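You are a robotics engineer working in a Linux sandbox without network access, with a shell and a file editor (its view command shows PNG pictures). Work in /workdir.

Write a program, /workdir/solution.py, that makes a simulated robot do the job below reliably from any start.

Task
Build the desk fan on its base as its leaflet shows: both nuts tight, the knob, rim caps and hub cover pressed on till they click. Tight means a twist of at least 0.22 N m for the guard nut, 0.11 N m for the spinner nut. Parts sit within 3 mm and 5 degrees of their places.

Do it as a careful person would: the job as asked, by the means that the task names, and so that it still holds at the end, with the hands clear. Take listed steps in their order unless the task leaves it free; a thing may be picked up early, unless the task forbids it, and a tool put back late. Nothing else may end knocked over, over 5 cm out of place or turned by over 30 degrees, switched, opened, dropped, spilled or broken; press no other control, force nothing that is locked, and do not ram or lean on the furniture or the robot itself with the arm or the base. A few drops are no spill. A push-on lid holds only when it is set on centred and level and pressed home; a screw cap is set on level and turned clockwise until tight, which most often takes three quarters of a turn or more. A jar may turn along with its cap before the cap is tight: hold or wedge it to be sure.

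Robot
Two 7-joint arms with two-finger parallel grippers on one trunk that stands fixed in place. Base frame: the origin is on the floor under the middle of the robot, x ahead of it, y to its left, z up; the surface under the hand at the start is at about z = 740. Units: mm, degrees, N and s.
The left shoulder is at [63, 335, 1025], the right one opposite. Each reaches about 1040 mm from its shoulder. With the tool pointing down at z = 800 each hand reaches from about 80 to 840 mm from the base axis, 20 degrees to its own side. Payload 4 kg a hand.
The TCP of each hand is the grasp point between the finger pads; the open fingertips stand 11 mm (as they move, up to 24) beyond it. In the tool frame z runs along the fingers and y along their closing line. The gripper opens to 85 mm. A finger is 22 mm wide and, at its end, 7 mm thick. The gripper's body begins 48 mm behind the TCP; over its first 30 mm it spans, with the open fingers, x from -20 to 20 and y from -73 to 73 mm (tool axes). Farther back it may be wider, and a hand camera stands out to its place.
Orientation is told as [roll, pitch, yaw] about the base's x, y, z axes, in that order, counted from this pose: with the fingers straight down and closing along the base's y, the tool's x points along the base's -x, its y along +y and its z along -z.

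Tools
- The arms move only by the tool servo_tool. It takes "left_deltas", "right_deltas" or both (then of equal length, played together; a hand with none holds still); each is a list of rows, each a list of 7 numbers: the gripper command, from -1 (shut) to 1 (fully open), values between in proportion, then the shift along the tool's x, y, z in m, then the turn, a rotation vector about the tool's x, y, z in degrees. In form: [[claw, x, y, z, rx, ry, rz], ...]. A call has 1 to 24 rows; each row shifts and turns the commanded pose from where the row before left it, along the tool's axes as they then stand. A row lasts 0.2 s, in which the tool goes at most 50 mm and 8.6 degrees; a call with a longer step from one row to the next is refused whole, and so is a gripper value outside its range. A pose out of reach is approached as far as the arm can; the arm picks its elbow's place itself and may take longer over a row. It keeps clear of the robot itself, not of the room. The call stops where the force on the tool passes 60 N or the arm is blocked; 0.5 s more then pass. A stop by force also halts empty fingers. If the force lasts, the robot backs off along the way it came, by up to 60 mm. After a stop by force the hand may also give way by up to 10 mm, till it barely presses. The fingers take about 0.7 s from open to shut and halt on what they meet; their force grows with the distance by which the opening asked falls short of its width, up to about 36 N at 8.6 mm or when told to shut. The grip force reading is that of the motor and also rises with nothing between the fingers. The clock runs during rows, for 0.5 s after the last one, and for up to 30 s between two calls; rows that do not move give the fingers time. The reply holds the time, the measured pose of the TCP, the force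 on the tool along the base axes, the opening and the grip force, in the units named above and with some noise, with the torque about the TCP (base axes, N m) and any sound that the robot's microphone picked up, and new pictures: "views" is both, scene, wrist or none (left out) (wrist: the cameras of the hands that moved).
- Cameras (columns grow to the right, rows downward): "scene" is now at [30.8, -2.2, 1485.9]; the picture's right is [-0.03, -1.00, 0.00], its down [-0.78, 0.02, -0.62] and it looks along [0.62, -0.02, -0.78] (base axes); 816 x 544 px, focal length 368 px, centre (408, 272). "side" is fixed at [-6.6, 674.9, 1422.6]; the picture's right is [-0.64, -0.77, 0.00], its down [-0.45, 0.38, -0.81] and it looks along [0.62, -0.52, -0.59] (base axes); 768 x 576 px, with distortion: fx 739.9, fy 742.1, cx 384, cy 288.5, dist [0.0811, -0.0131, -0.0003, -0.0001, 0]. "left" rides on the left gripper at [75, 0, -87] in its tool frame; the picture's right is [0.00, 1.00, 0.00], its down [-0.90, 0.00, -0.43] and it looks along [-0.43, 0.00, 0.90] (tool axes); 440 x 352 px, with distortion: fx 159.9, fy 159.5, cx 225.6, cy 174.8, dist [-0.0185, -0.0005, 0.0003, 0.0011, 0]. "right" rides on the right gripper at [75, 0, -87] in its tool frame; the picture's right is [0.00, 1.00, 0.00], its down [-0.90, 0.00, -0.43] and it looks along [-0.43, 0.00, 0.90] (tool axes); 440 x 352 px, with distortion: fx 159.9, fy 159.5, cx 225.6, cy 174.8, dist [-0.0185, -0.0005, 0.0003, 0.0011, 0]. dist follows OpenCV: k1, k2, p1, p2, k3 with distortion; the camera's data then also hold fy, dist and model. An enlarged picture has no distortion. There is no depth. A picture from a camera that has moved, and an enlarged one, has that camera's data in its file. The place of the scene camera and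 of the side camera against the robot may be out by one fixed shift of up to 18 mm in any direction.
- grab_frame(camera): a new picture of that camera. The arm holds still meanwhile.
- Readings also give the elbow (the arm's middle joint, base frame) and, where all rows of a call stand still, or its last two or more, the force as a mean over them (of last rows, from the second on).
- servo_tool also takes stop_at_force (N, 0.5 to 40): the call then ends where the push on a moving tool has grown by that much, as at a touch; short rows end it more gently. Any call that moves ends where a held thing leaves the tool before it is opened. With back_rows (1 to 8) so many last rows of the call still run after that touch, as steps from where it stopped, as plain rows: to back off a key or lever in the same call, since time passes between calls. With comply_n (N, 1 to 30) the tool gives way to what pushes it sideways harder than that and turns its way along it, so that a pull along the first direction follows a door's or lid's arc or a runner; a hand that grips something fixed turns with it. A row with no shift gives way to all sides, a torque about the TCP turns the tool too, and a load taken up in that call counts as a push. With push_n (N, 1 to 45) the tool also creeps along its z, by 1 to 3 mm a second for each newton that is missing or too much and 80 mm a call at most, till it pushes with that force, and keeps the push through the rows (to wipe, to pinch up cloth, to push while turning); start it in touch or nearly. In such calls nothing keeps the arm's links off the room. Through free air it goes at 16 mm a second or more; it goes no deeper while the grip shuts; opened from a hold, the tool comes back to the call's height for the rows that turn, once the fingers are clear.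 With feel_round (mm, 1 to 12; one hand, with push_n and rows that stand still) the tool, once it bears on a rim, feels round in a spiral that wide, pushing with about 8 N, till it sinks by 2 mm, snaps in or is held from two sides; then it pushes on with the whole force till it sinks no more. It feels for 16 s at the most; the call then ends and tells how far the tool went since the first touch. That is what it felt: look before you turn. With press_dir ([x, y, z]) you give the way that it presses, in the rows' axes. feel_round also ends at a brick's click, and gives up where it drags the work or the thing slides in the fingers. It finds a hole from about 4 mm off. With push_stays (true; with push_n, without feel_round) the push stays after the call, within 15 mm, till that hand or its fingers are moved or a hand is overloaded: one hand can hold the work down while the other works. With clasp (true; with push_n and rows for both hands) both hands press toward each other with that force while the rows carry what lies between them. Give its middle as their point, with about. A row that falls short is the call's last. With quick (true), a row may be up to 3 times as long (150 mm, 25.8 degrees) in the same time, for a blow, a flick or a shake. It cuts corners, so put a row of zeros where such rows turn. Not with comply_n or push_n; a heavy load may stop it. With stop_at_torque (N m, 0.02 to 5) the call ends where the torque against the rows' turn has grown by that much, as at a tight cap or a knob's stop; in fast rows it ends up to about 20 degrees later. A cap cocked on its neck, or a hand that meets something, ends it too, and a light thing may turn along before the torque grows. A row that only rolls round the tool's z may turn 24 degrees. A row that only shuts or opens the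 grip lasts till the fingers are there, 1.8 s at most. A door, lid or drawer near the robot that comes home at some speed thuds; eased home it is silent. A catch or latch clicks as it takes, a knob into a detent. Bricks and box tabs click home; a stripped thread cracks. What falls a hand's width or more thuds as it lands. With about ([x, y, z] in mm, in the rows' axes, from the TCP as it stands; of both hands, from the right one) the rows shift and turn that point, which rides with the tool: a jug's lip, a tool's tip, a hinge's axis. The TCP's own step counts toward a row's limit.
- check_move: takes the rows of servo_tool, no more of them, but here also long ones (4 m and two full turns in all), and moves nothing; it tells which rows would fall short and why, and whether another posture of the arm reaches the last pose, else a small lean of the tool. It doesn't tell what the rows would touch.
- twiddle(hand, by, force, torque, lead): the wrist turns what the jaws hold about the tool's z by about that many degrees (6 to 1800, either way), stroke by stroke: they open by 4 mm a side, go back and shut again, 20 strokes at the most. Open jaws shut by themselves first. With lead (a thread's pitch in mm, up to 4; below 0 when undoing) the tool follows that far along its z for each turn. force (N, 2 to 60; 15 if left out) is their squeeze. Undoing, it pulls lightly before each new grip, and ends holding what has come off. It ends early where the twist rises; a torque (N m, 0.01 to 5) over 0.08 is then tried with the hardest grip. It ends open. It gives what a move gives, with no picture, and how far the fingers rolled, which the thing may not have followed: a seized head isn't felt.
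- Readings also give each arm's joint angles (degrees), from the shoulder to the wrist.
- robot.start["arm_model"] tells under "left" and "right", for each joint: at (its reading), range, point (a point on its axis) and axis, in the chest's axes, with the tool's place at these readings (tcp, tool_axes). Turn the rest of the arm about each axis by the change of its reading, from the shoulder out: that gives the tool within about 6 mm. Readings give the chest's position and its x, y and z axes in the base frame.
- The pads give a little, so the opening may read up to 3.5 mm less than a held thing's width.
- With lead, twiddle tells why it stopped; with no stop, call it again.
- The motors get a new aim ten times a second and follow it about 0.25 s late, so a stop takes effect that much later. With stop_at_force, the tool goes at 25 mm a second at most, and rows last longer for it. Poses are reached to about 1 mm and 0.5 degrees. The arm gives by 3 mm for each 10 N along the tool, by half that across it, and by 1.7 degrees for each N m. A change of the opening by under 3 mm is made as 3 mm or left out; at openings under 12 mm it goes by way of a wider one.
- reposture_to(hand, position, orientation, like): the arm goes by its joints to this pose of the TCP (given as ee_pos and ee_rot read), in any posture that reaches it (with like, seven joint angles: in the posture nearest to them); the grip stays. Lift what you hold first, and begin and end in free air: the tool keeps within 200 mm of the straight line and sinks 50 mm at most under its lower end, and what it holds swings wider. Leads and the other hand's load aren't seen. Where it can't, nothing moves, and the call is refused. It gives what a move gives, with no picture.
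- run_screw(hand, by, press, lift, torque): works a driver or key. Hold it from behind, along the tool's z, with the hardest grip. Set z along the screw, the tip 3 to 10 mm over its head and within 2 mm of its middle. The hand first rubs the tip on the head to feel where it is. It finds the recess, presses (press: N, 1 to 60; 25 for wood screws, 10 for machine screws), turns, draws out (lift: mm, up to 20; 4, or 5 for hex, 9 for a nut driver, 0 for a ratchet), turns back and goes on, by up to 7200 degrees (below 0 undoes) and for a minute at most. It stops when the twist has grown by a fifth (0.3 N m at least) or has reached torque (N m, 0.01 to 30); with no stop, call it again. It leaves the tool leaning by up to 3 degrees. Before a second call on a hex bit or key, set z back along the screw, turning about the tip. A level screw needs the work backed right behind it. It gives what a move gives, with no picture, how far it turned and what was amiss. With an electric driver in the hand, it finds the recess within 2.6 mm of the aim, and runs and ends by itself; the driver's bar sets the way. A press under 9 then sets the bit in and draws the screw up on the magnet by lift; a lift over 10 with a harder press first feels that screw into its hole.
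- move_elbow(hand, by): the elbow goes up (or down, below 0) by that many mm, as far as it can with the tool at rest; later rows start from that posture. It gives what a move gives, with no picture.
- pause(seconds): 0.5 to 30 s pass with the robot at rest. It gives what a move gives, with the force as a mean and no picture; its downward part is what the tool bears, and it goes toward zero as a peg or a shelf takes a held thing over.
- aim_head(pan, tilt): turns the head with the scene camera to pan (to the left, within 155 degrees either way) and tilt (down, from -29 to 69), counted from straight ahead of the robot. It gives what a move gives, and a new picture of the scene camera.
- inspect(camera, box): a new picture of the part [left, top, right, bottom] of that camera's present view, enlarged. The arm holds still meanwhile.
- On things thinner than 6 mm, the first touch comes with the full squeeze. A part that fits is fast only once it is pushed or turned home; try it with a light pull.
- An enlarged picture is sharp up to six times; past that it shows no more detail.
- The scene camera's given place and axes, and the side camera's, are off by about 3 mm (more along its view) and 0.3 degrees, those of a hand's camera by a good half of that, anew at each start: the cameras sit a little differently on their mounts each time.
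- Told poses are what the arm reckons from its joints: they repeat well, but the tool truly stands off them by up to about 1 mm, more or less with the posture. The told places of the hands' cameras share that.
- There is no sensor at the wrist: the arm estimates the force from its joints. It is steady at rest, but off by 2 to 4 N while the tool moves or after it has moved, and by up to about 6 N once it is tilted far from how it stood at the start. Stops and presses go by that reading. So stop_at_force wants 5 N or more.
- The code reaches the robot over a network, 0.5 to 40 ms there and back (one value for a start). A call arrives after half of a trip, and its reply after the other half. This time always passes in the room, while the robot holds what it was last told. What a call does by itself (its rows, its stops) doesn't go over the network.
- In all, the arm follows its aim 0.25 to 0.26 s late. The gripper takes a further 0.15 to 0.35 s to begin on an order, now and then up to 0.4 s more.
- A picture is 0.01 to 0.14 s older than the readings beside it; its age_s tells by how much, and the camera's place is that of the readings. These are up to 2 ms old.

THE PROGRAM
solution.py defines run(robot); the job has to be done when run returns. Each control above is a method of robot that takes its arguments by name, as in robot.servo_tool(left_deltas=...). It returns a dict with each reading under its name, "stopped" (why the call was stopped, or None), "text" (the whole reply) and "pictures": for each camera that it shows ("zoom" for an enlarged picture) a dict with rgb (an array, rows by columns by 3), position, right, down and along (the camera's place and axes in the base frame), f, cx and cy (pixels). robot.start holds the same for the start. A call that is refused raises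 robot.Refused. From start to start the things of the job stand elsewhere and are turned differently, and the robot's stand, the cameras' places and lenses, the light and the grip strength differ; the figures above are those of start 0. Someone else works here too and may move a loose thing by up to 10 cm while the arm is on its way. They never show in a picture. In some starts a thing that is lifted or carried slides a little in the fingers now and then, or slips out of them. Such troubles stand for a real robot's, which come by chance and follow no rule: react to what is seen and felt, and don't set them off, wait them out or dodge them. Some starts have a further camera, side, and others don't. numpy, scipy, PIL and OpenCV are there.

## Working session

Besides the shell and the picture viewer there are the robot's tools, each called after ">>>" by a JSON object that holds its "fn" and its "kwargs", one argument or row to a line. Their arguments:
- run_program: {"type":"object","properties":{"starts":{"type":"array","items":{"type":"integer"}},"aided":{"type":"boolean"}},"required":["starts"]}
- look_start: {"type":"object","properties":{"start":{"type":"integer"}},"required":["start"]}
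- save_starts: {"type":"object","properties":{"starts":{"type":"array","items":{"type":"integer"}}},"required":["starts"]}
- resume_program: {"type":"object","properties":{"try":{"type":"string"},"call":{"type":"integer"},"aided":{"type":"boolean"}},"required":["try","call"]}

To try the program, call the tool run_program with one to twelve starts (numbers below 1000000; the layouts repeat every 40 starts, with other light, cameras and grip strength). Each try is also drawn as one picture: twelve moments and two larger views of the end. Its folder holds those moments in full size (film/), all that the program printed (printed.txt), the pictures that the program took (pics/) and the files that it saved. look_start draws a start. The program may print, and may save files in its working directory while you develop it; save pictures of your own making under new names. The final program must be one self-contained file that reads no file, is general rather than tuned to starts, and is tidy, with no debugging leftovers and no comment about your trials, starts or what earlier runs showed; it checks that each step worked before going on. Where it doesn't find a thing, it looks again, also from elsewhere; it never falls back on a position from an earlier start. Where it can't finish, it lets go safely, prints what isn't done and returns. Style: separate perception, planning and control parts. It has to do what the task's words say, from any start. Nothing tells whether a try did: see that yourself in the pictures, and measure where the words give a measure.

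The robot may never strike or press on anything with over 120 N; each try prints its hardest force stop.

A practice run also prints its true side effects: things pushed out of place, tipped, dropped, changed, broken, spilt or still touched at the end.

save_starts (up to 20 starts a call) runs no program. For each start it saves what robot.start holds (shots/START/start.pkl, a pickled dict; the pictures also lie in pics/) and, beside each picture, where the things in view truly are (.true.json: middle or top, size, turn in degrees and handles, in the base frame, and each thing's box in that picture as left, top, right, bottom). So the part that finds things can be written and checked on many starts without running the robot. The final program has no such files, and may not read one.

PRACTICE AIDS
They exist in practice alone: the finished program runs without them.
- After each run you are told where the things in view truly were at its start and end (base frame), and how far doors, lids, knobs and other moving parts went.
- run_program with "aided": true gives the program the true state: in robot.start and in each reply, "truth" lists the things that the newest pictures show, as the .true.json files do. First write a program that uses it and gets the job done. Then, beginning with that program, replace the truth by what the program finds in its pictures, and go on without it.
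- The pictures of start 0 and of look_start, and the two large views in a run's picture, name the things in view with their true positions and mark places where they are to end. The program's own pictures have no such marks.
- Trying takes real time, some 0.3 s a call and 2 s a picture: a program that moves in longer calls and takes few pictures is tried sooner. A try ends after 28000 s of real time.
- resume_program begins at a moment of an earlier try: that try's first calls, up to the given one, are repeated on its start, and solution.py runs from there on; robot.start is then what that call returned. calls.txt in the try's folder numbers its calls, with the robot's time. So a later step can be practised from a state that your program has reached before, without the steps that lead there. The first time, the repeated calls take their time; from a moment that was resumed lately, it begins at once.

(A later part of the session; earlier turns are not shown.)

```bash
cd /workdir && cat src/f_measure.py
```

```text
# ============================================================================
# Perception, measuring: where a part stands, how it is held, how it is seated
# ============================================================================

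LEVEL = (4, 4, 0.05, 0.02, 0.02, 4)
SLIDING = (4, 4, 0.05, 0.02, 0.02, 0.02)
SINKING = (0.05, 0.05, 4, 0.02, 0.02, 0.02)
UPRIGHT = (4, 4, 4, 0.02, 0.02, 0.02)
FREE = (4, 4, 4, 5, 5, 4)
ROCKING = (10, 10, 10, 10, 10, 0.02)
ENOUGH = 0.48                                    # of an outline, to take a part as found
SURELY = 0.6                                     # of it, to take a part as fitted
PLAINLY = 0.75                                   # of it, to try no other pose
CLEARLY = 0.08                                   # more of it, to prefer a less likely pose
SOCKET_DARK = 0.2


def turns_of(part, within):
    """The turns to try for a part whose yaw is known within so many degrees."""
    within = min(within, part.period / 2)
    return np.linspace(-within, within, 2 * int(np.ceil(within / 4)) + 1)


def locate(view, model, pose, reach, turns=(0.0,), spread=LEVEL):
    """A level model within reach of a pose, and the share of its outline that is found."""
    pose = slide_to_fit(view, model, pose, reach, turns)
    if reach > 12:
        pose = slide_to_fit(view, model, pose, reach / 5, (-2, 0, 2) if len(turns) > 1 else turns)
    return fit_pose([view], model, pose, spread)


def locate_base(view, pose):
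    """The bare base, turned any way, near a spot."""
    model = Model.of(BASE)
    pose = slide_to_fit(view, model, pose, 8, range(0, 360, 5))
    return max((locate(view, model, Pose.level(pose.p, pose.yaw + turned), 8, turns_of(BASE, 8))
                for turned in (0, 180)), key=lambda fit: fit[1])


def locate_turned(view, model, pose):
    """A model that may have turned any way about its own upright axis."""
    def score(yaw):
        turned = Pose.level(pose.p, yaw)
        outline = Outline(view, model, turned, spacing=8)
        if not len(outline.points):
            return 0.0
        offsets, strength = outline.find(turned, 5)
        return (strength * (np.abs(offsets) < 4)).mean()

    yaw = max(pose.yaw + np.arange(0, 360, 3), key=score)
    unturned, support = fit_pose([view], model, pose, LEVEL)
    return max((unturned, support + CLEARLY),
               *(locate(view, model, Pose.level(pose.p, yaw + quarter), 3, (-2, -1, 0, 1, 2))
                 for quarter in range(0, 360, 90)), key=lambda fit: fit[1])


def hue_share(view, part, pose):
    """How much of the ring by which a part is spotted has the part's hue."""
    tone, z, inner, outer, _, _ = part.marks[0]
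    ring = _ring(1, 0.1)[0] * (inner + outer) / 2 + UP * z
    _, blue, green, _ = colours_at(view, pose(ring)[None])
    return float(hue(tone, blue, green).mean())


def socket_darkness(view, plug, end):
    """How much darker a plug's end face is inside its socket's edge than outside, as a log.

    It is taken at both ends of the face's level diameter, which a slanting view leaves whole.
    """
    arcs = np.array([[heading(side + a) for a in range(-18, 19, 6)] for side in (90, -90)])
    inner, outer = (view.sample(view.cues, view.project(end(arcs * radius)))[..., 0]
                    for radius in (plug.socket - 1.5, plug.socket + 1.5))
    return float(np.log((outer + 6) / (inner + 6)).mean(1).min())


def shows_chamfer(view, face):
    """Whether a face of the guard nut has the chamfer round its bore, as only its foot has."""
    ring = _ring(1, 0.1)[0][None]
    inner, outer = (view.sample(view.cues, view.project(face(ring * radius)))[..., 0]
                    for radius in (15.25, 17.0))
    return np.median(inner / outer) < 0.93


def locate_leaning(view, model, pose, radius):
    """A small round part near a level pose that leans on something with one side."""
    fits = []
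    for angle, direction in itertools.product((12, 24), range(0, 360, 45)):
        foot = pose.p + UP * radius * np.sin(np.radians(angle))
        start = slide_to_fit(view, model, Pose(foot, turn(heading(direction) * angle)), 10)
        fits.append(fit_pose([view], model, start, (4, 4, 1, 5, 5, 0.02)))
    return max(fits, key=lambda fit: fit[1])


def locate_askew(view, part, pose, near):
    """A big part near a pose that may lean on other things, or lie on top of them.

    Among so many poses some fit by chance, so a fit that is not sure counts as none.
    """
    model, sight = Model.of(part, near), view.pose.p - pose.p
    leans = [np.zeros(3)] + [heading(direction) * 18 for direction in range(0, 360, 60)]
    fits = []
    for lift, lean in itertools.product((-28, -14, 0, 14, 28), leans):
        start = Pose(pose.p + sight * lift / sight[2], turn(lean) @ turn(UP * pose.yaw))
        start, _ = fit_pose([view], model, slide_to_fit(view, model, start, 24), ROCKING, 4)
        if start.p[2] > TABLE_Z - 8:
            fits.append(fit_pose([view], model, start, ROCKING))
    fits = [locate(view, model, start, 5, turns_of(part, 45), FREE)
            for start, _ in sorted(fits, key=lambda fit: -fit[1])[:3]]
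    fits = [fit for fit in fits if min(fit[1], hue_share(view, part, fit[0])) > SURELY]
    return max([(pose, 0.0)] + fits, key=lambda fit: fit[1])


def locate_blades(view, hub):
    """The propeller's stance, and its pose with the turn and lean that only its blades show."""
    edge, middle = np.linspace(BLADE[:-1], BLADE[1:], 4).reshape(-1, 3), BLADE.mean(0)
    yaws = np.arange(-60, 300, 2)
    bands = [np.array([Pose.level((0, 0, 0), yaw)(middle + scale * (edge - middle))
                       for yaw in yaws]) for scale in (0.93, 1.07)]
    leans = [np.zeros(3)] + [heading(way) * a for a in (6, 12, 18) for way in range(0, 360, 30)]
    top, fits = Pose(UP * PROPELLER.height), []
    for (stance, z), lean in itertools.product(BLADE_HEIGHTS.items(), leans):
        pose = hub @ top @ Pose(R=turn(lean)) @ top.inverse()
        inside, outside = (hue(AZURE, *colours_at(view, pose(band + UP * z))[1:3])
                           for band in bands)
        match = (inside - outside).mean(1).reshape(3, -1).mean(0) - np.linalg.norm(lean) / 150
        fits.append((stance, pose @ Pose(R=turn(UP * yaws[match.argmax()])), match.max()))
    return max(fits, key=lambda fit: fit[2])


def locate_big(view, part, pose, near):
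    """A guard or the propeller near a pose: the stance that it has, its pose, its support."""
    found, support = locate(view, Model.of(part, near), pose, 18, turns_of(part, 45))
    if support < PLAINLY or pose.p[2] > TRAY_Z + 1:
        found, support = locate_askew(view, part, pose, near)
    if part is PROPELLER:
        stance, found, match = locate_blades(view, found)
        return stance, found, min(support, 1.5 * match)
    fits = [(part, found, support)]
    if support < PLAINLY and part.inverted:
        fits.append((part.inverted, *locate_askew(view, part.inverted, pose, near)))
    return max(fits, key=lambda fit: fit[2])


def locate_loose(view, part, pose, near):
    """A part near a pose on its ground: the part in the stance that it has, its pose, its support.

    A lying plug keeps the way round that it had, unless one of its ends is in plain sight.
    """
    if part.is_big:
        return locate_big(view, part.upright, pose, near)
    plug = part.upright
    model = Model.of(plug, near)
    standing, support = locate(view, model, pose, 18)
    lying, lying_support = pose, 0.0
    if plug.socket:
        lying, lying_support = locate(view, Model.of(plug.lying, near), pose, 18, range(-90, 90, 6))
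    if max(support, lying_support) < SURELY and pose.tilt < 1:
        leaning, leaning_support = locate_leaning(view, model, standing, plug.radius)
        if leaning_support > SURELY + CLEARLY:
            standing, support = leaning, leaning_support
    if lying_support < support + CLEARLY:
        top = standing @ Pose(UP * plug.height)
        inverted = (shows_chamfer(view, top) if plug is GUARD_NUT
                    else socket_darkness(view, plug, top) > SOCKET_DARK)
        return plug.inverted if inverted else plug, standing, support
    for way in (lying, lying @ Pose(R=turn(UP * 180))):
        end = way @ Pose((plug.height / 2, 0, plug.radius), turn([0, 90, 0]))
        if unit(view.pose.p - end.p) @ end.R[:, 2] > 0.25:
            is_open = any(socket_darkness(view, plug, end @ Pose(UP * out)) > SOCKET_DARK
                          for out in (-1.25, -0.5, 0.25))
            return plug.lying, way @ Pose(R=turn(UP * (0 if is_open else 180))), lying_support
    return plug.lying, lying, lying_support


def locate_held(view, part, pose, near):
    """A part in the fingers. It counts as slid along them only where that shows clearly."""
    model = Model.of(part, near)
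    firm, support = locate(view, model, pose, 8, turns_of(part, 8))
    slid, slid_support = fit_pose([view], model, firm, FREE if part.period else UPRIGHT)
    moved = np.abs(part.bounds(slid, 0) - part.bounds(firm, 0))[:, 2].max()
    gain = slid_support - support - (CLEARLY if part.period else 0)
    if moved > 2.1 and moved * (1 + 8 * gain) > 2.4:
        return slid, slid_support
    return firm, max(support, slid_support)


def locate_seated(view, part, low, high, near):
    """A part on its seat, between two poses. A guard or the guard nut may also lie askew there.

    A round part's outline is like those of the parts under it, so its hue has to show as well.
    """
    model = Model.of(part, near)
    if part.period:
        pose, _ = locate(view, model, low, 5, turns_of(part, 6))
        pose, support = fit_pose([view], model, pose, FREE)
        if support > SURELY:
            return pose, support
        return locate_askew(view, part, low.shifted(UP * 20), near)
    starts = [low.shifted(UP * dz) for dz in np.arange(0, high.p[2] - low.p[2] + 1.5, 1.5)]
    pose, _ = max((fit_pose([view], model, start, SINKING) for start in starts),
                  key=lambda fit: fit[1])
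    pose, support = max((fit_pose([view], model, pose, SLIDING, slack) for slack in (2.0, 3.5)),
                        key=lambda fit: fit[1])
    if part is GUARD_NUT and support > SURELY:
        pose, _ = fit_pose([view], model, pose, UPRIGHT)
    elif part is GUARD_NUT:
        pose, support = locate_leaning(view, model, low, part.radius)
    return pose, min(support, hue_share(view, part, pose))
```

```bash
cd /workdir && cat src/z_job.py
```

```text
# ============================================================================
# The job
# ============================================================================

ATTEMPTS = 8
TABLE_CORNERS = np.array([(x, y, TABLE_Z) for x in (250, 880) for y in (-620, 620)])
SPOTTING_ORDER = (REAR_GUARD, DOME, PROPELLER, HUB_COVER, GUARD_NUT, KNOB, SPINNER, RIM_CAP)
SEARCH_STATIONS = np.array([(420, 400), (660, 400), (660, 130), (420, 130),
                            (420, -130), (660, -130), (660, -400), (420, -400)])
PRESS_DEPTHS = range(8, 42, 3)
HARDEST_PRESS = 50.0
STEADYING_PUSH, TRAY_PUSH = 15.0, 45.0


class Job:

    def __init__(self, robot):
        self.link = Link(robot)
        self.arms = [Arm(self.link, side) for side in ("left", "right")]
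        self.head = HeadCamera(self.link, "scene")
        self.world = World()
        self.steps, self.pan, self.surveyed = list(LEAFLET), 0, False
        self.clicks_before, self.presses = 0, 0

    def other(self, arm):
        return self.arms[arm is self.arms[0]]

    def nearest_arm(self, point):
        """The nearer arm, unless the point is too close under its shoulder."""
        return min(self.arms, key=lambda arm: (arm.reach.distance(point) < CRAMPED,
                                               arm.reach.distance(point)))

    # ---- Looking round

    def overview(self):
        for arm in self.arms:
            arm.park()
        self.head.aim(self.pan, 53)
        picture = self.head.look(TABLE_CORNERS).picture
        self.head.gains = colour_gains(self.head.view(picture),
                                       plan_points(TABLE_Z)[70:290:4, 70:-70:4].reshape(-1, 3))
        return self.head.view(picture)

    def missing(self, part):
        """How many of a part are still to be fitted, but are not known to lie anywhere."""
        return sum(step.part is part for step in self.steps) - len(self.world.loose_ones(part))

    def pending(self):
        """The next part, as it would stand on its seat."""
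        return [(step.part, self.world.seat(step, step.rest)) for step in self.steps[:1]]

    def fan_model(self):
        """The fan so far. Its next part hides some of it: in the fingers, or maybe on its seat."""
        world = self.world
        held = [(arm.held, arm.pose @ arm.grasp) for arm in self.arms if arm.held]
        maybe = [(part, world.fan.inverse() @ pose) for part, pose in self.pending() if not held]
        return Model(world.built, held, maybe)

    def known(self):
        """What may hide a loose part, or be mistaken for one."""
        return self.world.parts() + [seated for seated in self.pending() if not seated[0].is_big]

    def spot_loose(self, view):
        """Takes stock of the parts that are still to be fitted.

        One that does not show now counts as hidden, till a closer look fails to find it.
        """
        world = self.world
        earlier = [thing for thing in world.loose if thing not in world.mirages]
        spotter, world.loose = Spotter(view, world.table), []
        for part in SPOTTING_ORDER:
            mirages = [thing.pose.p for thing in world.mirages if thing.part.upright is part]
            spots = spotter.spot(part, self.known(), self.missing(part), mirages)
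            world.loose += [Thing(part, spot) for spot in spots]
            hidden = [thing for thing in earlier if thing.part.upright is part and all(
                np.linalg.norm(thing.pose.p - spot.p) > 20 for spot in spots)]
            world.loose += hidden[:self.missing(part)]

    def survey(self):
        view = self.overview()
        table = Table(view)
        if table.covers(self.world.table):
            self.world.table = table
        try:
            self.find_fan(self.head)
        except Trouble:
            self.watch_fan(self.nearest_arm(self.world.fan.p))
        self.spot_loose(view)

    def look_for(self, arm, part):
        """One more of a part in a hand's view: on the table, on things, or under the guard."""
        world, view = self.world, arm.camera.look()
        others = [thing.pose.p for thing in world.loose_ones(part)]
        known, slack = ([], 4) if part.is_big else (self.known(), 0)
        for relief in (None, world.relief(part), world.relief(part, HEADROOM)):
            for spot in Spotter(view, world.table, relief, slack).spot(part, known, 3, others):
                close = arm.camera.look(part.bounds(spot, 22))
                stance, pose, support = locate_loose(close, part, spot, world.parts())
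                if support > ENOUGH:
                    return Thing(stance, pose)
        return None

    def search(self, part):
        """Looks for one more of a part with the hands' cameras: round the fan, then all over."""
        fan = self.world.fan
        tour = [*((fan.p, roll, None) for roll in (0, 110, -110)),
                *((fan(heading(a) * 140), 0, fan.yaw + a + 180) for a in range(0, 360, 90)),
                *((np.r_[spot, TABLE_Z], 0, None) for spot in SEARCH_STATIONS)]
        for station, roll, yaw in tour:
            arm = self.nearest_arm(station)
            self.other(arm).park()
            arm.set_opening(85)
            arm.travel(arm.reach.over(station, TRAVEL_Z + 30, roll, yaw))
            thing = self.look_for(arm, part)
            if thing:
                return self.world.loose.append(thing)

    def is_covered(self, view):
        """Whether a guard that is still to be fitted lies askew on the fan, and hides it."""
        return not any(arm.held for arm in self.arms) and any(
            locate_seated(view, part, seat, seat, self.world.fan_parts())[1] > SURELY
            for part, seat in self.pending() if part.period)

    def find_fan(self, camera):
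        """Measures the fan where it stood, else within a hand's breadth of there."""
        world = self.world
        for reach, turned in ((10, 4), (130, 40)):
            view = camera.look(world.fan_bounds(reach))
            pose, support = locate(view, self.fan_model(), world.fan, reach, turns_of(BASE, turned))
            if support > ENOUGH:
                world.fan = pose
            if support > ENOUGH or self.is_covered(view):
                return view
        raise Trouble("the fan is not in sight")

    def watch_fan(self, arm):
        self.other(arm).park()
        arm.travel(arm.reach.over(self.world.fan.p, TRAVEL_Z))
        return self.find_fan(arm.camera)

    # ---- Getting ready

    def find_base(self):
        """Finds the base from the head, then sets the head camera's place right by a hand's."""
        world, head = self.world, self.head
        view = self.overview()
        world.table = Table(view)
        for spot in Spotter(view, world.table).spot(BASE, [], 2):
            close = head.look(BASE.bounds(spot))
            world.fan, support = locate_base(close, spot)
            if support > ENOUGH:
                break
        else:
            self.pan = 15 if self.pan <= 0 else -15
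            raise Trouble("the base is not in sight")
        from_head, _ = fit_pose([close], Model.of(BASE), world.fan, (30, 30, 30, 0.3, 0.3, 4))

        arm = self.nearest_arm(world.fan.p)
        arm.travel(arm.reach.over(world.fan.p, TRAVEL_Z, 90))
        self.balance_colours(arm)
        seen = arm.camera.look(BASE.bounds(world.fan, 30))
        world.fan, support = locate(seen, Model.of(BASE), world.fan, 32, turns_of(BASE, 4))
        if support < ENOUGH:
            raise Trouble("the base is not where the head camera saw it")
        head.mount = head.mount.shifted((world.fan.p - from_head.p) @ close.told.R)
        view = head.view(view.picture)
        world.table = Table(view)
        self.spot_loose(view)
        self.surveyed = True

    def balance_colours(self, arm):
        bare = plan_points(TABLE_Z)[grown(self.world.table.bare, -20)]
        near = np.linalg.norm(bare - arm.pose.p, axis=1) < 550
        arm.camera.gains = colour_gains(arm.camera.look(), bare[near][::4])

    def draw_base_near(self):
        """Carries the base just clear of the table to where both hands can work on it."""
        world = self.world
        shift = plan_base_shift(world, [arm.reach for arm in self.arms])
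        if not shift.any():
            return
        arm, base = self.nearest_arm(world.fan.p), Thing(BASE, world.fan)
        goal = world.fan.p + shift
        self.take(arm, base)
        arm.play(arm.rows_to(arm.aim.shifted(UP * 9), 3))    # stretched out, the arm sags under it
        arm.move(arm.aim.shifted(goal - base.pose.p), 10)
        arm.feel(arm.aim.shifted(-UP * 10), step=2)
        world.fan = Pose.level(goal, base.pose.yaw)
        arm.let_go(BASE)
        arm.rise(step=GENTLY)

    def calibrate(self, arm):
        """Finds how a hand's camera sits, from views of the base from both sides."""
        world, views, places = self.world, [], []
        self.other(arm).park()
        for roll, back in ((90, 0), (-90, 0), (-90, 45)):
            arm.travel(arm.reach.over(world.fan.p, 945, roll) @ Pose((back, 0, 0)))
            if not views:
                self.balance_colours(arm)
            views.append(self.find_fan(arm.camera))
            views.append(arm.camera.look(world.fan(
                [heading(a) * 45 + UP * z for a in range(0, 360, 30) for z in (100, 150)])))
            places.append(world.fan.p)
        if np.ptp(places, axis=0).max() > 16:
            raise Trouble("the base has moved between two pictures")
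        arm.camera.mount, world.fan = fit_mount(views, Model.of(BASE), world.fan)

    # ---- Taking a part

    def measure(self, arm, thing):
        """Measures a thing from where the hand is, and the stance that it has."""
        part = thing.part
        view = arm.camera.look(part.bounds(thing.pose, 22))
        if part is BASE:
            pose, support = locate(view, Model.of(part), thing.pose, 18, turns_of(part, 4))
        else:
            part, pose, support = locate_loose(view, part, thing.pose, self.world.parts(but=thing))
        if support < ENOUGH:
            self.world.mirages.append(thing)
            raise Trouble(f"the {part.name} is not where it was")
        thing.part, thing.pose = part, pose

    def look_down(self, arm, thing, grip, height):
        arm.set_opening(thing.part.width + FINGER_ROOM)
        arm.travel(arm.reach.above(grip, height))
        self.measure(arm, thing)

    def line_up(self, arm, thing, offset):
        """Brings the open hand over a thing, and gives the tool pose that takes it."""
        self.look_down(arm, thing, plan_grip(self.world, arm.reach, thing, offset), TRAVEL_Z)
        for last in (False, False, True):
            part, pose = thing.part, thing.pose
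            grip = plan_grip(self.world, arm.reach, thing, offset)
            self.look_down(arm, thing, grip, max(HOVER_Z, pose.p[2] + part.height + 48))
            period = 360 if part.fallen and not last else part.period
            turned = wrap(thing.pose.yaw - pose.yaw, period) if period else 0.0
            if thing.part is part and abs(turned) < 20:
                return Pose.level(thing.pose.p, turned) @ grip.shifted(-pose.p)
        raise Trouble(f"it is not clear how the {thing.part.name} lies")

    def take(self, arm, thing, offset=0.0):
        """Closes the fingers on a thing where it stands."""
        grip, part = self.line_up(arm, thing, offset), thing.part
        arm.move(arm.reach.above(grip, arm.aim.p[2]))
        low_enough = grip.p[2] + part.spare
        if arm.lower(grip, (TOUCH, TOUCH + 3), low_enough):
            arm.move(arm.aim.shifted(UP * 1.0))
        if arm.pose.p[2] > low_enough + 1.5:
            self.world.misses.append(grip)
            raise Trouble(f"the fingers met something on their way to the {part.name}")
        arm.grip(0)
        if not arm.holds(part):
            self.world.misses.append(grip)
            arm.let_go(part)
            raise Trouble(f"the fingers did not get the {part.name}")
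        arm.held, arm.grasp = part, expected_grasp(arm.pose, thing)

    def set_down(self, arm):
        """Sets what a hand holds on a clear spot of the table, and lets go."""
        arm.rise(step=GENTLY)
        tool, thing = plan_setting_down(self.world, arm.reach, arm.held, arm.grasp, arm.pose.p)
        arm.travel(tool.shifted(UP * 40))
        arm.lower(tool.shifted(-UP * 6), (TOUCH, TOUCH + 3), tool.p[2] + 10)
        arm.let_go(arm.held)
        self.world.loose.append(thing)
        arm.move(arm.aim.shifted(UP * 45), GENTLY)
        return thing

    def draw_out(self, thing):
        """Takes a part from under the guard with a leant hand, and sets it down in the clear."""
        world, planned_for = self.world, thing.pose.p
        arm, grip, _ = min(((arm, *plan_drawing_out(world, arm.reach, thing)) for arm in self.arms),
                           key=lambda plan: plan[2])
        world.misses.append(grip)                # should this fail, another way in is tried next
        self.other(arm).park()
        arm.set_opening(2 * thing.part.radius + FINGER_ROOM)
        arm.travel(grip @ STAND_OFF)
        self.measure(arm, thing)
        grip = grip.shifted(thing.pose.p - planned_for)
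        arm.move(grip @ STAND_OFF)
        arm.lower(grip, (TOUCH, TOUCH + 3), grip.p[2] + 1.5)
        arm.grip(0)
        grasp = expected_grasp(arm.pose, thing)
        arm.play(arm.rows_to(grip @ STAND_OFF, GENTLY))    # a lost part stops this half way out
        arm.move(grip @ STAND_OFF, GENTLY)
        if not arm.is_gripping:
            raise Trouble(f"the fingers did not get the {thing.part.name} from under the guard")
        arm.held, arm.grasp = thing.part, grasp
        world.loose.remove(thing)
        return self.set_down(arm)

    def bear_on(self, helper, tool, force):
        """One hand holds something down with its shut fingers."""
        helper.set_opening(0)
        helper.travel(tool.shifted(UP * 30))
        helper.lower(tool.shifted(-UP * 4), (6, 9), tool.p[2] + 14, step=2)
        if not -4 < helper.pose.p[2] - tool.p[2] < 16:
            raise Trouble("what is to be held down is not felt")
        helper.bear_down(force)

    def turn_over(self, giver, taker):
        """Passes an inverted part to the other hand, which then holds it by its top."""
        stance, part, back = giver.held, giver.held.upright, Pose(-UP * 70)
        offer, grip = plan_handover(giver.reach, stance, giver.grasp)
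        giver.travel(giver.reach.above(offer, REST_Z))
        giver.move(offer)
        taker.set_opening(part.width + 2 * FINGER_ROOM)
        taker.move(grip @ back)
        taker.feel(grip)
        taker.grip(0)
        got_it = taker.holds(part)
        if got_it:
            thing = Thing(part, giver.pose @ giver.grasp @ stance.flip)
            taker.held, taker.grasp = part, expected_grasp(taker.pose, thing)
        leaving, held = (giver, stance) if got_it else (taker, part)
        leaving.let_go(held)
        leaving.move(leaving.aim @ back, GENTLY)
        leaving.park()
        if not got_it:
            raise Trouble(f"the other hand did not get the {part.name}")

    def fetch(self, thing, step):
        """Lifts a loose part, and gives the arm that holds it.

        One that has fallen over or may lie askew is first stood level.
        """
        if self.world.is_sheltered(thing):
            thing = self.draw_out(thing)
        world, arm = self.world, self.nearest_arm(thing.pose.p)
        for _ in range(6):
            helper = self.other(arm)
            helper.park()
            wedged, offset = world.is_wedged(thing), plan_offset(world, arm.reach, step)
            if wedged:
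                grip = plan_grip(world, arm.reach, thing, offset)
                arm.park()
                self.bear_on(helper, plan_tray_hold(world, helper.reach, thing, grip), TRAY_PUSH)
            self.take(arm, thing, offset)
            if wedged:
                arm.pull_free()
            world.loose.remove(thing)
            self.clicks_before, self.presses = self.link.clicks, 0
            arm.rise(max(HOVER_Z, arm.aim.p[2] + 60), GENTLY)
            helper.park()
            if world.stands_level(thing):
                return arm
            if thing.part.fallen and not thing.part.upright.socket:
                self.turn_over(arm, helper)
                arm = helper
            thing = self.set_down(arm)
        raise Trouble(f"the {step.part.name} does not stand level")

    # ---- Fitting a part

    def check_grasp(self, arm):
        """Measures how the held part sits in the fingers; tells whether it is seen there."""
        expected = arm.pose @ arm.grasp
        view = arm.camera.look(arm.held.bounds(expected, 14))
        pose, support = locate_held(view, arm.held, expected, self.world.fan_parts())
        if support > ENOUGH:
            arm.grasp = arm.pose.inverse() @ pose
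        return support > ENOUGH

    def check_seat(self, arm, step):
        """Measures the fan from close by a step's seat."""
        world = self.world
        view = arm.camera.look(step.part.bounds(world.seat(step, step.rest - 12), 40))
        pose, support = locate(view, self.fan_model(), world.fan, 5, spread=SLIDING)
        if support > ENOUGH:
            world.fan = pose
        else:
            self.find_fan(arm.camera)

    def insert(self, arm, step, tool_at):
        """Feels the held part down from over its seat; tells whether it has entered."""
        def foot():
            return (arm.pose @ arm.grasp).p[2] - TABLE_Z

        def lower(forces):
            goal = arm.aim.shifted(UP * (tool_at(step.rest - 3).p[2] - arm.aim.p[2]))
            arm.lower(goal, forces, tool_at(step.rest + 1.8).p[2], step=2.5)

        lower((6, 9))
        if foot() > step.sunk and not step.part.is_big:
            self.check_grasp(arm)
        if step.sunk < foot() < step.mouth + 3:
            arm.feel_round()
            lower((6,))
        return arm.holds(step.part) and (foot() < step.sunk or arm.is_caught())

    def put_on(self, arm, step):
        """Lowers the held part onto its seat and lets it go there."""
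        world, part = self.world, step.part
        turned, _ = plan_placing(world, arm.reach, part, arm.grasp, world.seat(step, step.rest))

        def tool_at(height):
            return world.seat(step, height) @ turned @ arm.grasp.inverse()

        for _ in range(2):
            arm.travel(plan_lookout(arm.reach, part, arm.grasp, tool_at(step.rest), arm.aim.p))
            self.find_fan(arm.camera)
            if not part.is_big:
                arm.travel(tool_at(step.mouth + 22))
            if not self.check_grasp(arm):
                raise Trouble(f"the {part.name} is not seen in the fingers")
            if not part.is_big:
                self.check_seat(arm, step)
            arm.travel(tool_at(step.mouth + 6))
            if self.insert(arm, step, tool_at):
                arm.let_go(part)
                arm.rise(TABLE_Z + step.mouth + part.height + 45, GENTLY)
                return
            arm.rise(step=GENTLY)
        raise Trouble(f"the {part.name} does not go onto its seat")

    def on_seat(self, arm, step):
        """The pose of a step's part if it is on its seat. One askew there counts as loose."""
        world, part = self.world, step.part
        if step.clicks and self.clicked():
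            return world.seat(step, step.home)
        yaw, seat = yaw_and_tilt(arm.aim)[0], world.seat(step, step.rest).p
        if part.is_big:
            arm.travel(arm.reach.over(seat, TRAVEL_Z, yaw=yaw))
            view = self.find_fan(arm.camera)
        else:
            arm.travel(arm.reach.over(seat, seat[2] + part.height + 65, yaw=yaw))
            self.find_fan(arm.camera)
            self.check_seat(arm, step)
            view = arm.camera.look(part.bounds(world.seat(step, step.rest), 20))
        low, high = (world.seat(step, height) for height in
                     (step.home, step.sunk if step.clicks else step.rest))
        pose, support = locate_seated(view, part, low, high, world.fan_parts())
        if support <= SURELY:
            return None
        seated = (np.linalg.norm((pose.p - low.p)[:2]) < 3 and pose.tilt < 2.5
                  and low.p[2] - 3 < pose.p[2] < high.p[2] + 3)
        if part.period or pose.tilt > 8:
            world.loose = [thing for thing in world.loose if thing.part.upright is not part]
            world.loose += [] if seated else [Thing(part, pose)]
        return pose if seated else None

    def press(self, arm, step):
        """Presses on a part with shut fingers, harder and harder till it clicks."""
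        world = self.world
        top = world.seat(step, step.rest).p + UP * (step.part.height + fingertip(0))
        highest = top[2] + step.sunk - step.rest + 1
        arm.set_opening(0)
        arm.travel(tool_pose(top + UP * 12, yaw_and_tilt(arm.aim)[0]))
        arm.lower(arm.aim.shifted(-UP * 18), (6, 9), top[2] + 3, step=2)
        touch, clicks = arm.pose, self.link.clicks
        if not top[2] - 4 < touch.p[2] < highest:
            raise Trouble(f"the {step.part.name} is not felt on its seat")
        way = plan_press_way(world, arm.reach, step)
        for depth in PRESS_DEPTHS:
            stopped = arm.play(arm.rows_to(touch.shifted(way * depth), 2.5) + arm.still(2))
            if stopped or self.link.clicks > clicks or arm.push > HARDEST_PRESS:
                break
        arm.play(arm.rows_to(touch.shifted(UP * 2), 4))
        arm.rise(top[2] + 30, GENTLY)

    def steady(self, helper):
        """One hand bears down on the base's plate, so that it does not turn with a nut."""
        self.watch_fan(helper)
        self.bear_on(helper, plan_steadying(self.world, helper.reach), STEADYING_PUSH)

    def screw(self, arm, step, nut):
        """Runs a nut down its thread in long strokes, then tightens it."""
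        part = step.part
        tool = tool_pose(nut.p + UP * (part.tips + fingertip(part.width)), arm.stroke_yaw())
        arm.set_opening(part.width + FINGER_ROOM)
        arm.move(Pose(arm.aim.p, tool.R))
        arm.move(Pose([*tool.p[:2], arm.aim.p[2]], tool.R))
        arm.lower(tool, (TOUCH, TOUCH + 3), tool.p[2] + 2)
        if arm.pose.p[2] > tool.p[2] + 2:
            raise Trouble(f"the fingers do not get round the {part.name}")
        to_go = min(nut.p[2] - TABLE_Z, step.rest) - step.home
        for stroke in range(int(max(to_go - 0.3, 0) / STROKE_FEED)):
            arm.stroke(part.width, STROKE_FEED + (stroke == 0))
        stops = 0
        for _ in range(5):
            if stops < 2:
                stops += arm.twiddle(90 if stops else 540, step.torque)
        arm.let_go(part)
        arm.rise(arm.aim.p[2] + 45, GENTLY)
        if stops < 2:
            raise Trouble(f"the {part.name} does not come tight")

    def clicked(self):
        return self.link.clicks > self.clicks_before

    def press_home(self, arm, step):
        """Makes sure of a push fit: it clicks, or else stays put under the hardest press twice."""
        if not self.clicked():
            self.press(arm, step)
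            self.presses += 1
        if not self.clicked() and self.presses < 2:
            raise Trouble(f"the {step.part.name} does not click")

    def loose_part(self, part, again):
        world = self.world
        if again and self.missing(part):
            self.search(part)
        if not world.loose_ones(part):
            raise Trouble(f"no {part.name} is in sight")
        return min(world.loose_ones(part), key=lambda t: np.linalg.norm(t.pose.p - world.fan.p))

    def fit(self, step, again):
        """One step of the leaflet. Once tried before, its part may be on its seat already."""
        world, part = self.world, step.part
        arm, pose = self.nearest_arm(world.seat(step, 0).p), None
        if again:
            view = self.watch_fan(arm)
            if step.torque:
                world.fan, _ = locate_turned(view, self.fan_model(), world.fan)
            pose = self.on_seat(arm, step)
        if pose is None:
            arm = self.fetch(self.loose_part(part, again), step)
            self.put_on(arm, step)
        if step.clicks:
            self.press_home(arm, step)
        if step.torque:
            self.steady(self.other(arm))
        pose = self.on_seat(arm, step)
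        if pose and step.torque:
            self.screw(arm, step, pose)
            pose = self.on_seat(arm, step)
            arm.park()
            if pose and pose.p[2] > TABLE_Z + step.home + 3:
                raise Trouble(f"the {part.name} is stuck above its seat")
        if pose is None:
            raise Trouble(f"the {part.name} is not on its seat")
        seat = Pose.level(np.r_[pose.p[:2], TABLE_Z + step.home], pose.yaw)
        world.built.append((part, world.fan.inverse() @ seat))

    # ---- The whole

    def release(self, arm):
        """Opens the fingers, unless they hold a part that can be put down elsewhere."""
        if arm.held is BASE:
            if arm.is_gripping:
                arm.feel(arm.aim.shifted(-UP * 10), step=2)
            base = arm.pose @ arm.grasp
            self.world.fan = Pose.level([*base.p[:2], TABLE_Z], base.yaw)
        elif arm.held and arm.is_gripping:
            return
        arm.held = None
        if arm.is_gripping:
            arm.set_opening(arm.opening + FINGER_ROOM)
        arm.play(arm.still())

    def free_hands(self):
        """Puts down what the hands hold, and takes them clear of everything."""
        for arm in sorted(self.arms, key=lambda arm: arm.lean):
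            self.release(arm)
            arm.rise(step=GENTLY)
            if not arm.held:
                arm.park()
        for arm in self.arms:
            if arm.held:
                self.set_down(arm)
                arm.park()

    def persist(self, action):
        """Tries something several times, with a new look round after each trouble."""
        for attempt in range(ATTEMPTS):
            try:
                if attempt:
                    self.free_hands()
                    if self.surveyed:
                        self.survey()
                return action(attempt > 0)
            except Trouble as trouble:
                print(f"Trouble: {trouble}.")
        raise Trouble("giving up")

    def build(self):
        self.persist(lambda again: self.find_base())
        self.persist(lambda again: self.draw_base_near())
        for arm in reversed(self.arms):
            self.persist(lambda again: self.calibrate(arm))
        while self.steps:
            self.clicks_before, self.presses = self.link.clicks, 0
            self.persist(lambda again: self.fit(self.steps[0], again))
            print(f"Fitted the {self.steps.pop(0).part.name}.")


def run(robot):
    job = Job(robot)
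    try:
        job.build()
    except Trouble:
        print("Not done: " + ", ".join(step.part.name for step in job.steps) + ".")
    for _ in range(3):
        try:
            return job.free_hands()
        except Trouble as trouble:
            print(f"Trouble in taking the hands clear: {trouble}.")
```

```bash
cd /workdir && cat src/c_parts.py; cat tmp/n2.py; ls runs/071_start108 | head -100; cat runs/071_start108/printed.txt
```

```text
class Part:
    """What is known of a part.

    solids: its shape. veil: the space that its fine wires fill. marks: rings by which it is
    spotted from afar (tone, height, inner and outer radius, the share of that tone that rules
    the part out, the share that suits it). period: it looks the same after this turn, 0 if round.
    width: the opening that holds it. tips: the height of the fingertips over its foot.
    spare: how much higher they still get a hold. holds: where on it the fingers can close;
    on its axis if None.

    A dropped part may be inverted. A plug, which has a socket in its foot, may also be lying.
    These stances are parts of their own, whose upright is the part.
    """

    def __init__(self, name, solids, marks, radius, height, width, tips=2.5, period=0.0,
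                 veil=(), holds=None):
        self.name, self.solids, self.marks = name, solids, marks
        self.cover = list(solids) + list(veil)
        self.radius, self.height, self.period = radius, height, period
        self.width, self.tips, self.holds = width, tips, holds
        self.spare = min(8.0, height - 4 - tips)
        self.tone, self.upright = marks[0][0], self
        self.socket = self.lying = self.inverted = None
        self.flip = Pose(UP * height, turn([180, 0, 0]))

    def add_inverted(self, **grip):
        """Gives the part its upside-down stance, which is held in the given way."""
        solids, cover = ([Turned(solid, self.flip) for solid in group]
                         for group in (self.solids, self.cover))
        marks = [(tone, self.height - z, *ring) for tone, z, *ring in self.marks]
        self.inverted = Part(self.name, solids, marks, self.radius, self.height, **grip)
        self.inverted.cover, self.inverted.upright = cover, self

    @property
    def is_big(self):
        return self.radius > 30

    @property
    def fallen(self):
        return self.upright is not self

    def bounds(self, pose, margin=6.0):
        """Points round the part, to frame a picture."""
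        return pose([heading(angle) * (self.radius + margin) + UP * z
                     for angle in range(0, 360, 30) for z in (0, self.height)])


def _round_part(name, tone, radius, height, width, bore=0.0, rounding=(1.2, 0.3)):
    outside = (radius + 3, radius + 7, 0.8, 0.35)
    marks = [(tone, height, max(bore + 2, radius - 7), radius - 1.5, 0.45, 0.9),
             (tone, height, *outside), (tone, 0, *outside),
             (tone, height, 0, bore - 5, 0.9, 0.3) if bore else (tone, 2, 0, radius - 3, 0.45, 0.9)]
    solids = [Tube(tone, radius, 0, height, bore, rounding=rounding)]
    return Part(name, solids, marks, radius, height, width)


def _plug(name, tone, radius, height, width, socket):
    """A plug with its fallen stances.

    Lying, it has its socket toward +x and is held with the fingertips under its axis.
    If it is as long as it is wide, it can then be held by its ends too.
    """
    plug = _round_part(name, tone, radius, height, width)
    on_side = Turned(plug.solids[0], Pose((height / 2, 0, radius), turn([0, -90, 0])))
    ways = (0, 180, 90, -90) if abs(height - width) < 1 else (0, 180)
    plug.lying = Part(name, [on_side], plug.marks, np.hypot(radius, height / 2), 2 * radius, width,
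                      tips=max(radius - 7, 2.5), period=180,
                      holds=[Pose(R=turn(UP * way)) for way in ways])
    plug.lying.spare = radius - 1.5 - plug.lying.tips
    plug.socket, plug.lying.upright = socket, plug
    plug.add_inverted(width=width)
    return plug


def _veil(radius, z):
    return Tube(NOTHING, radius, z, z + 0.5, sharp=False)


PEG_CIRCLE = 90.0
PEG_ANGLES = (45, 135, 225, 315)
SPINDLE = np.array([105.4, 0.0, 0.0])
PLATE_CORNERS = [(x, y) for x in (-35.3, 97.7) for y in (-31.5, 31.5)]

BASE = Part(
    "base",
    [Block(WHITE, (96.5, 31.5), 0, 28.2, at=(31.2, 0), rounding=1.5),
     Block(WHITE, (66.5, 61.5), 0, 28.2, at=(31.2, 0), rounding=1.5),
     *[Tube(WHITE, 30, 0, 28.2, at=corner, rounding=1.5) for corner in PLATE_CORNERS],
     Tube(STEEL, 3, 28, 38.5, at=SPINDLE, rounding=2),
     Tube(WHITE, 32.6, 45, 100.3, rounding=2),
     Block(WHITE, (15, 5), 28, 86, at=(0, 43), sharp=False),
     Block(WHITE, (15, 5), 28, 86, at=(0, -43), sharp=False),
     Block(NAVY, (9, 52), 62, 80, sharp=False),
     Block(NAVY, (18.1, 18.1), 100, 101.8, rounding=0.3),
     Tube(NAVY, 13.75, 101.8, 117.6, rounding=1.5),
     Tube(STEEL, 6, 117.6, 121),
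     Tube(STEEL, 3, 121, 156.5, rounding=1)],
    [(NAVY, 104, 0, 15, 0.3, 0.9), (WHITE, 100, 26, 31, 0.2, 0.9), (WHITE, 28, 48, 58, 0.2, 0.8)],
    radius=135, height=157, width=27.0, tips=105, period=360)

REAR_GUARD = Part(
    "pegged guard",
    [Tube(NAVY, 81.1, 18, 36, bore=77.9), Wire(NAVY, 47, 2.3, 1), Wire(NAVY, 64, 2.3, 1),
     *[Block(NAVY, (5.75, 30), 0, 4, at=heading(a) * 24.25, yaw=a) for a in (0, 90, 180, 270)],
     *[Block(NAVY, (9, 7.8), 30, 36, at=heading(a) * 89, yaw=a, rounding=0.5) for a in PEG_ANGLES],
     *[Tube(NAVY, 2.9, 36, 51.3, at=heading(a) * PEG_CIRCLE, rounding=2) for a in PEG_ANGLES]],
    [(NAVY, 27, 77, 82, 0.4, 1), (NAVY, 3, 26, 29, 0.3, 1), (NAVY, 36, 104, 112, 0.9, 0.3)],
    radius=98, height=52, width=4.7, tips=21, period=90, veil=[_veil(78, 0)],
    holds=[Pose.level(heading(a) * 79.4, a + side)
           for a in range(0, 360, 90) for side in (90, -90)])

DOME = Part(
    "domed guard",
    [Tube(WHITE, 81, 0, 16, bore=77.7), Wire(WHITE, 40, 33, 1), Wire(WHITE, 62, 33, 1),
     Tube(WHITE, 21, 32, 34), Tube(WHITE, 14.2, 34, 47, rounding=0.5),
     *[Tube(WHITE, 9.4, 0, 6, 3.5, heading(a) * PEG_CIRCLE, 0.5) for a in PEG_ANGLES]],
    [(WHITE, 14, 77, 81, 0.3, 0.9), (WHITE, 47, 0, 12, 0.4, 1), (WHITE, 8, 106, 114, 0.7, 0.2)],
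    radius=100, height=47, width=30.1, tips=36, period=90, veil=[_veil(78, 15), _veil(64, 31)])
DOME.add_inverted(width=4.7, tips=34, period=90, holds=REAR_GUARD.holds)

PROPELLER = Part(
    "propeller",
    [Tube(AZURE, 18.9, 0, 26, rounding=0.5), Tube(AZURE, 70, 1, 13, sharp=False),
     Tube(NAVY, 3.25, 25.9, 26.1)],
    [(AZURE, 26, 6, 17, 0.3, 1), (AZURE, 8, 40, 62, 0.15, 0.6), (AZURE, 8, 76, 100, 0.4, 0)],
    radius=70, height=26, width=38.1, tips=15.5)
PROPELLER.cover[1] = Tube(NOTHING, 70, 1, 13)    # between its blades, anything may show
PROPELLER.add_inverted(width=38.1, tips=21, period=120,
                       holds=[Pose.level((0, 0, 0), yaw) for yaw in range(30, 360, 60)])
BLADE = np.array([(x, y, 0.21 * y) for x, y in ((23, -13.6), (37, -26.6), (61.7, -29), (70, -10),
                                                (70, 10), (61.7, 29), (37, 26.6), (23, 13.6))])
BLADE_HEIGHTS = {PROPELLER: 8.2, PROPELLER.inverted: 17.8}

GUARD_NUT = _round_part("guard nut", WHITE, 23.3, 12.6, 45.6, bore=14.4, rounding=(0.5, 0))
GUARD_NUT.add_inverted(width=45.6)
KNOB = _plug("knob", NAVY, 13.88, 16, 27.6, socket=3.3)
SPINNER = _plug("spinner nut", ORANGE, 12.96, 15, 25.7, socket=3.3)
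RIM_CAP = _plug("rim cap", ORANGE, 7.42, 15, 14.9, socket=3.3)
HUB_COVER = _plug("hub cover", NAVY, 20.97, 17, 41.2, socket=14.5)


def fingertip(opening):
    """How far the fingertips stand beyond the TCP."""
    return float(np.sqrt(57.0 ** 2 - ((opening - 11) / 2) ** 2) - 32.3)


def hand_solids(opening):
    """The gripper in the tool frame as its camera sees it, a little oversize."""
    tip, half = fingertip(opening), opening / 2
    solids = [Block(HAND, (22, 45), -90, -44, sharp=False)]
    for side in (1, -1):
        solids += [
            Block(HAND, (12, 6), tip - 38, tip + 0.7, at=(0, side * (half + 5.3)), sharp=False),
            Block(HAND, (15, 12), tip - 45, tip - 14, at=(0, side * (half + 15)), sharp=False),
            Block(HAND, (21, 35), -80, tip - 40, at=(0, side * (half + 33)), sharp=False)]
    return solids
exec(open('/workdir/tmp/ol.py').read())
import re,os,time
med=[]
for f,tilt,s,dist,p in pickle.load(open('tmp/n1.pkl','rb')):
    rs=np.arange(13,19.01,0.25); med.append((round(float(np.median(p[rs==15.25][0]/p[rs==17][0])),3),tilt))
print(sorted(med)[:14])
for f in sorted(glob.glob('runs/0[3-6]*_start*/o*_locate_seated_guard_nut.pkl')):
    t=os.path.dirname(f)+'/trace.txt'; key=os.path.basename(f)[:-4]
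    line=[l for l in open(t) if key in l]
    try: d=loadv(f)
    except Exception as e: continue
    if d['support']>0.6 or not line: continue
    low=d['start']; t0=time.time()
    pose,s=locate_seated(d['view'],GUARD_NUT,low,low.shifted(UP*5.8),d['near'])
    print(f[5:24],'was %.2f'%d['support'],'now %.2f'%s,(pose.p-low.p).round(1),'tilt %.0f'%pose.tilt,line[0].split('err')[-1].strip()[:50],'%.1fs'%(time.time()-t0))
calls.txt
film
film.png
o001_locate_base_base.jpg
o001_locate_base_base.pkl
o002_locate_base.jpg
o002_locate_base.pkl
o003_locate_base.jpg
o003_locate_base.pkl
o004_locate_base.jpg
o004_locate_base.pkl
o005_locate_base.jpg
o005_locate_base.pkl
o006_locate_base.jpg
o006_locate_base.pkl
o007_locate_base.jpg
o007_locate_base.pkl
o008_locate_base.jpg
o008_locate_base.pkl
o009_locate_base.jpg
o009_locate_base.pkl
o010_locate_base.jpg
o010_locate_base.pkl
o011_locate_loose_knob.jpg
o011_locate_loose_knob.pkl
o012_locate_loose_knob.jpg
o012_locate_loose_knob.pkl
o013_locate_base.jpg
o013_locate_base.pkl
o014_locate_base.jpg
o014_locate_base.pkl
o015_locate_base.jpg
o015_locate_base.pkl
o016_locate_base.jpg
o016_locate_base.pkl
o017_locate_seated_knob.jpg
o017_locate_seated_knob.pkl
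o018_locate_loose_knob_inverted.jpg
o018_locate_loose_knob_inverted.pkl
o019_locate_loose_knob_inverted.jpg
o019_locate_loose_knob_inverted.pkl
o020_locate_loose_knob_lying.jpg
o020_locate_loose_knob_lying.pkl
o021_locate_loose_knob_lying.jpg
o021_locate_loose_knob_lying.pkl
o022_locate_loose_knob.jpg
o022_locate_loose_knob.pkl
o023_locate_loose_knob.jpg
o023_locate_loose_knob.pkl
o024_locate_base.jpg
o024_locate_base.pkl
o025_locate_held_knob.jpg
o025_locate_held_knob.pkl
o026_locate_base.jpg
o026_locate_base.pkl
o027_locate_loose_pegged_guard.jpg
o027_locate_loose_pegged_guard.pkl
o028_locate_loose_pegged_guard.jpg
o028_locate_loose_pegged_guard.pkl
o029_locate_base.jpg
o029_locate_base.pkl
o030_locate_held_pegged_guard.jpg
o030_locate_held_pegged_guard.pkl
o031_locate_base.jpg
o031_locate_base.pkl
o032_locate_seated_pegged_guard.jpg
o032_locate_seated_pegged_guard.pkl
o033_locate_base.jpg
o033_locate_base.pkl
o034_locate_base.jpg
o034_locate_base.pkl
o035_locate_base.jpg
o035_locate_base.pkl
o036_locate_seated_pegged_guard.jpg
o036_locate_seated_pegged_guard.pkl
o037_locate_loose_pegged_guard.jpg
o037_locate_loose_pegged_guard.pkl
o038_locate_loose_pegged_guard.jpg
o038_locate_loose_pegged_guard.pkl
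o039_locate_loose_pegged_guard.jpg
o039_locate_loose_pegged_guard.pkl
o040_locate_loose_pegged_guard.jpg
o040_locate_loose_pegged_guard.pkl
o041_locate_base.jpg
o041_locate_base.pkl
o042_locate_held_pegged_guard.jpg
o042_locate_held_pegged_guard.pkl
o043_locate_base.jpg
o043_locate_base.pkl
o044_locate_seated_pegged_guard.jpg
o044_locate_seated_pegged_guard.pkl
o045_locate_loose_guard_nut.jpg
o045_locate_loose_guard_nut.pkl
o046_locate_loose_guard_nut.jpg
o046_locate_loose_guard_nut.pkl
o047_locate_base.jpg
o047_locate_base.pkl
o048_locate_base.jpg
o048_locate_base.pkl
o049_locate_base.jpg
DROPPED knob at [323.  63. 986.]
Trouble: the left arm was stopped: the held thing left the tool (emulated).
Trouble: the pegged guard is not on its seat.
DROPPED guard nut at [429.  44. 943.]
Trouble: the left arm was stopped: the held thing left the tool (emulated).
DROPPED spinner nut at [432.  46. 932.]
Trouble: the left arm was stopped: the held thing left the tool (emulated).
DROPPED hub cover at [429.  43. 984.]
Trouble: the right arm was stopped: the held thing left the tool (emulated).
Trouble: no hub cover is in sight.
Trouble: no hub cover is in sight.
Trouble: no hub cover is in sight.
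Trouble: no hub cover is in sight.
Trouble: no hub cover is in sight.
Trouble: no hub cover is in sight.
Trouble: no hub cover is in sight.
Not done: hub cover.
```

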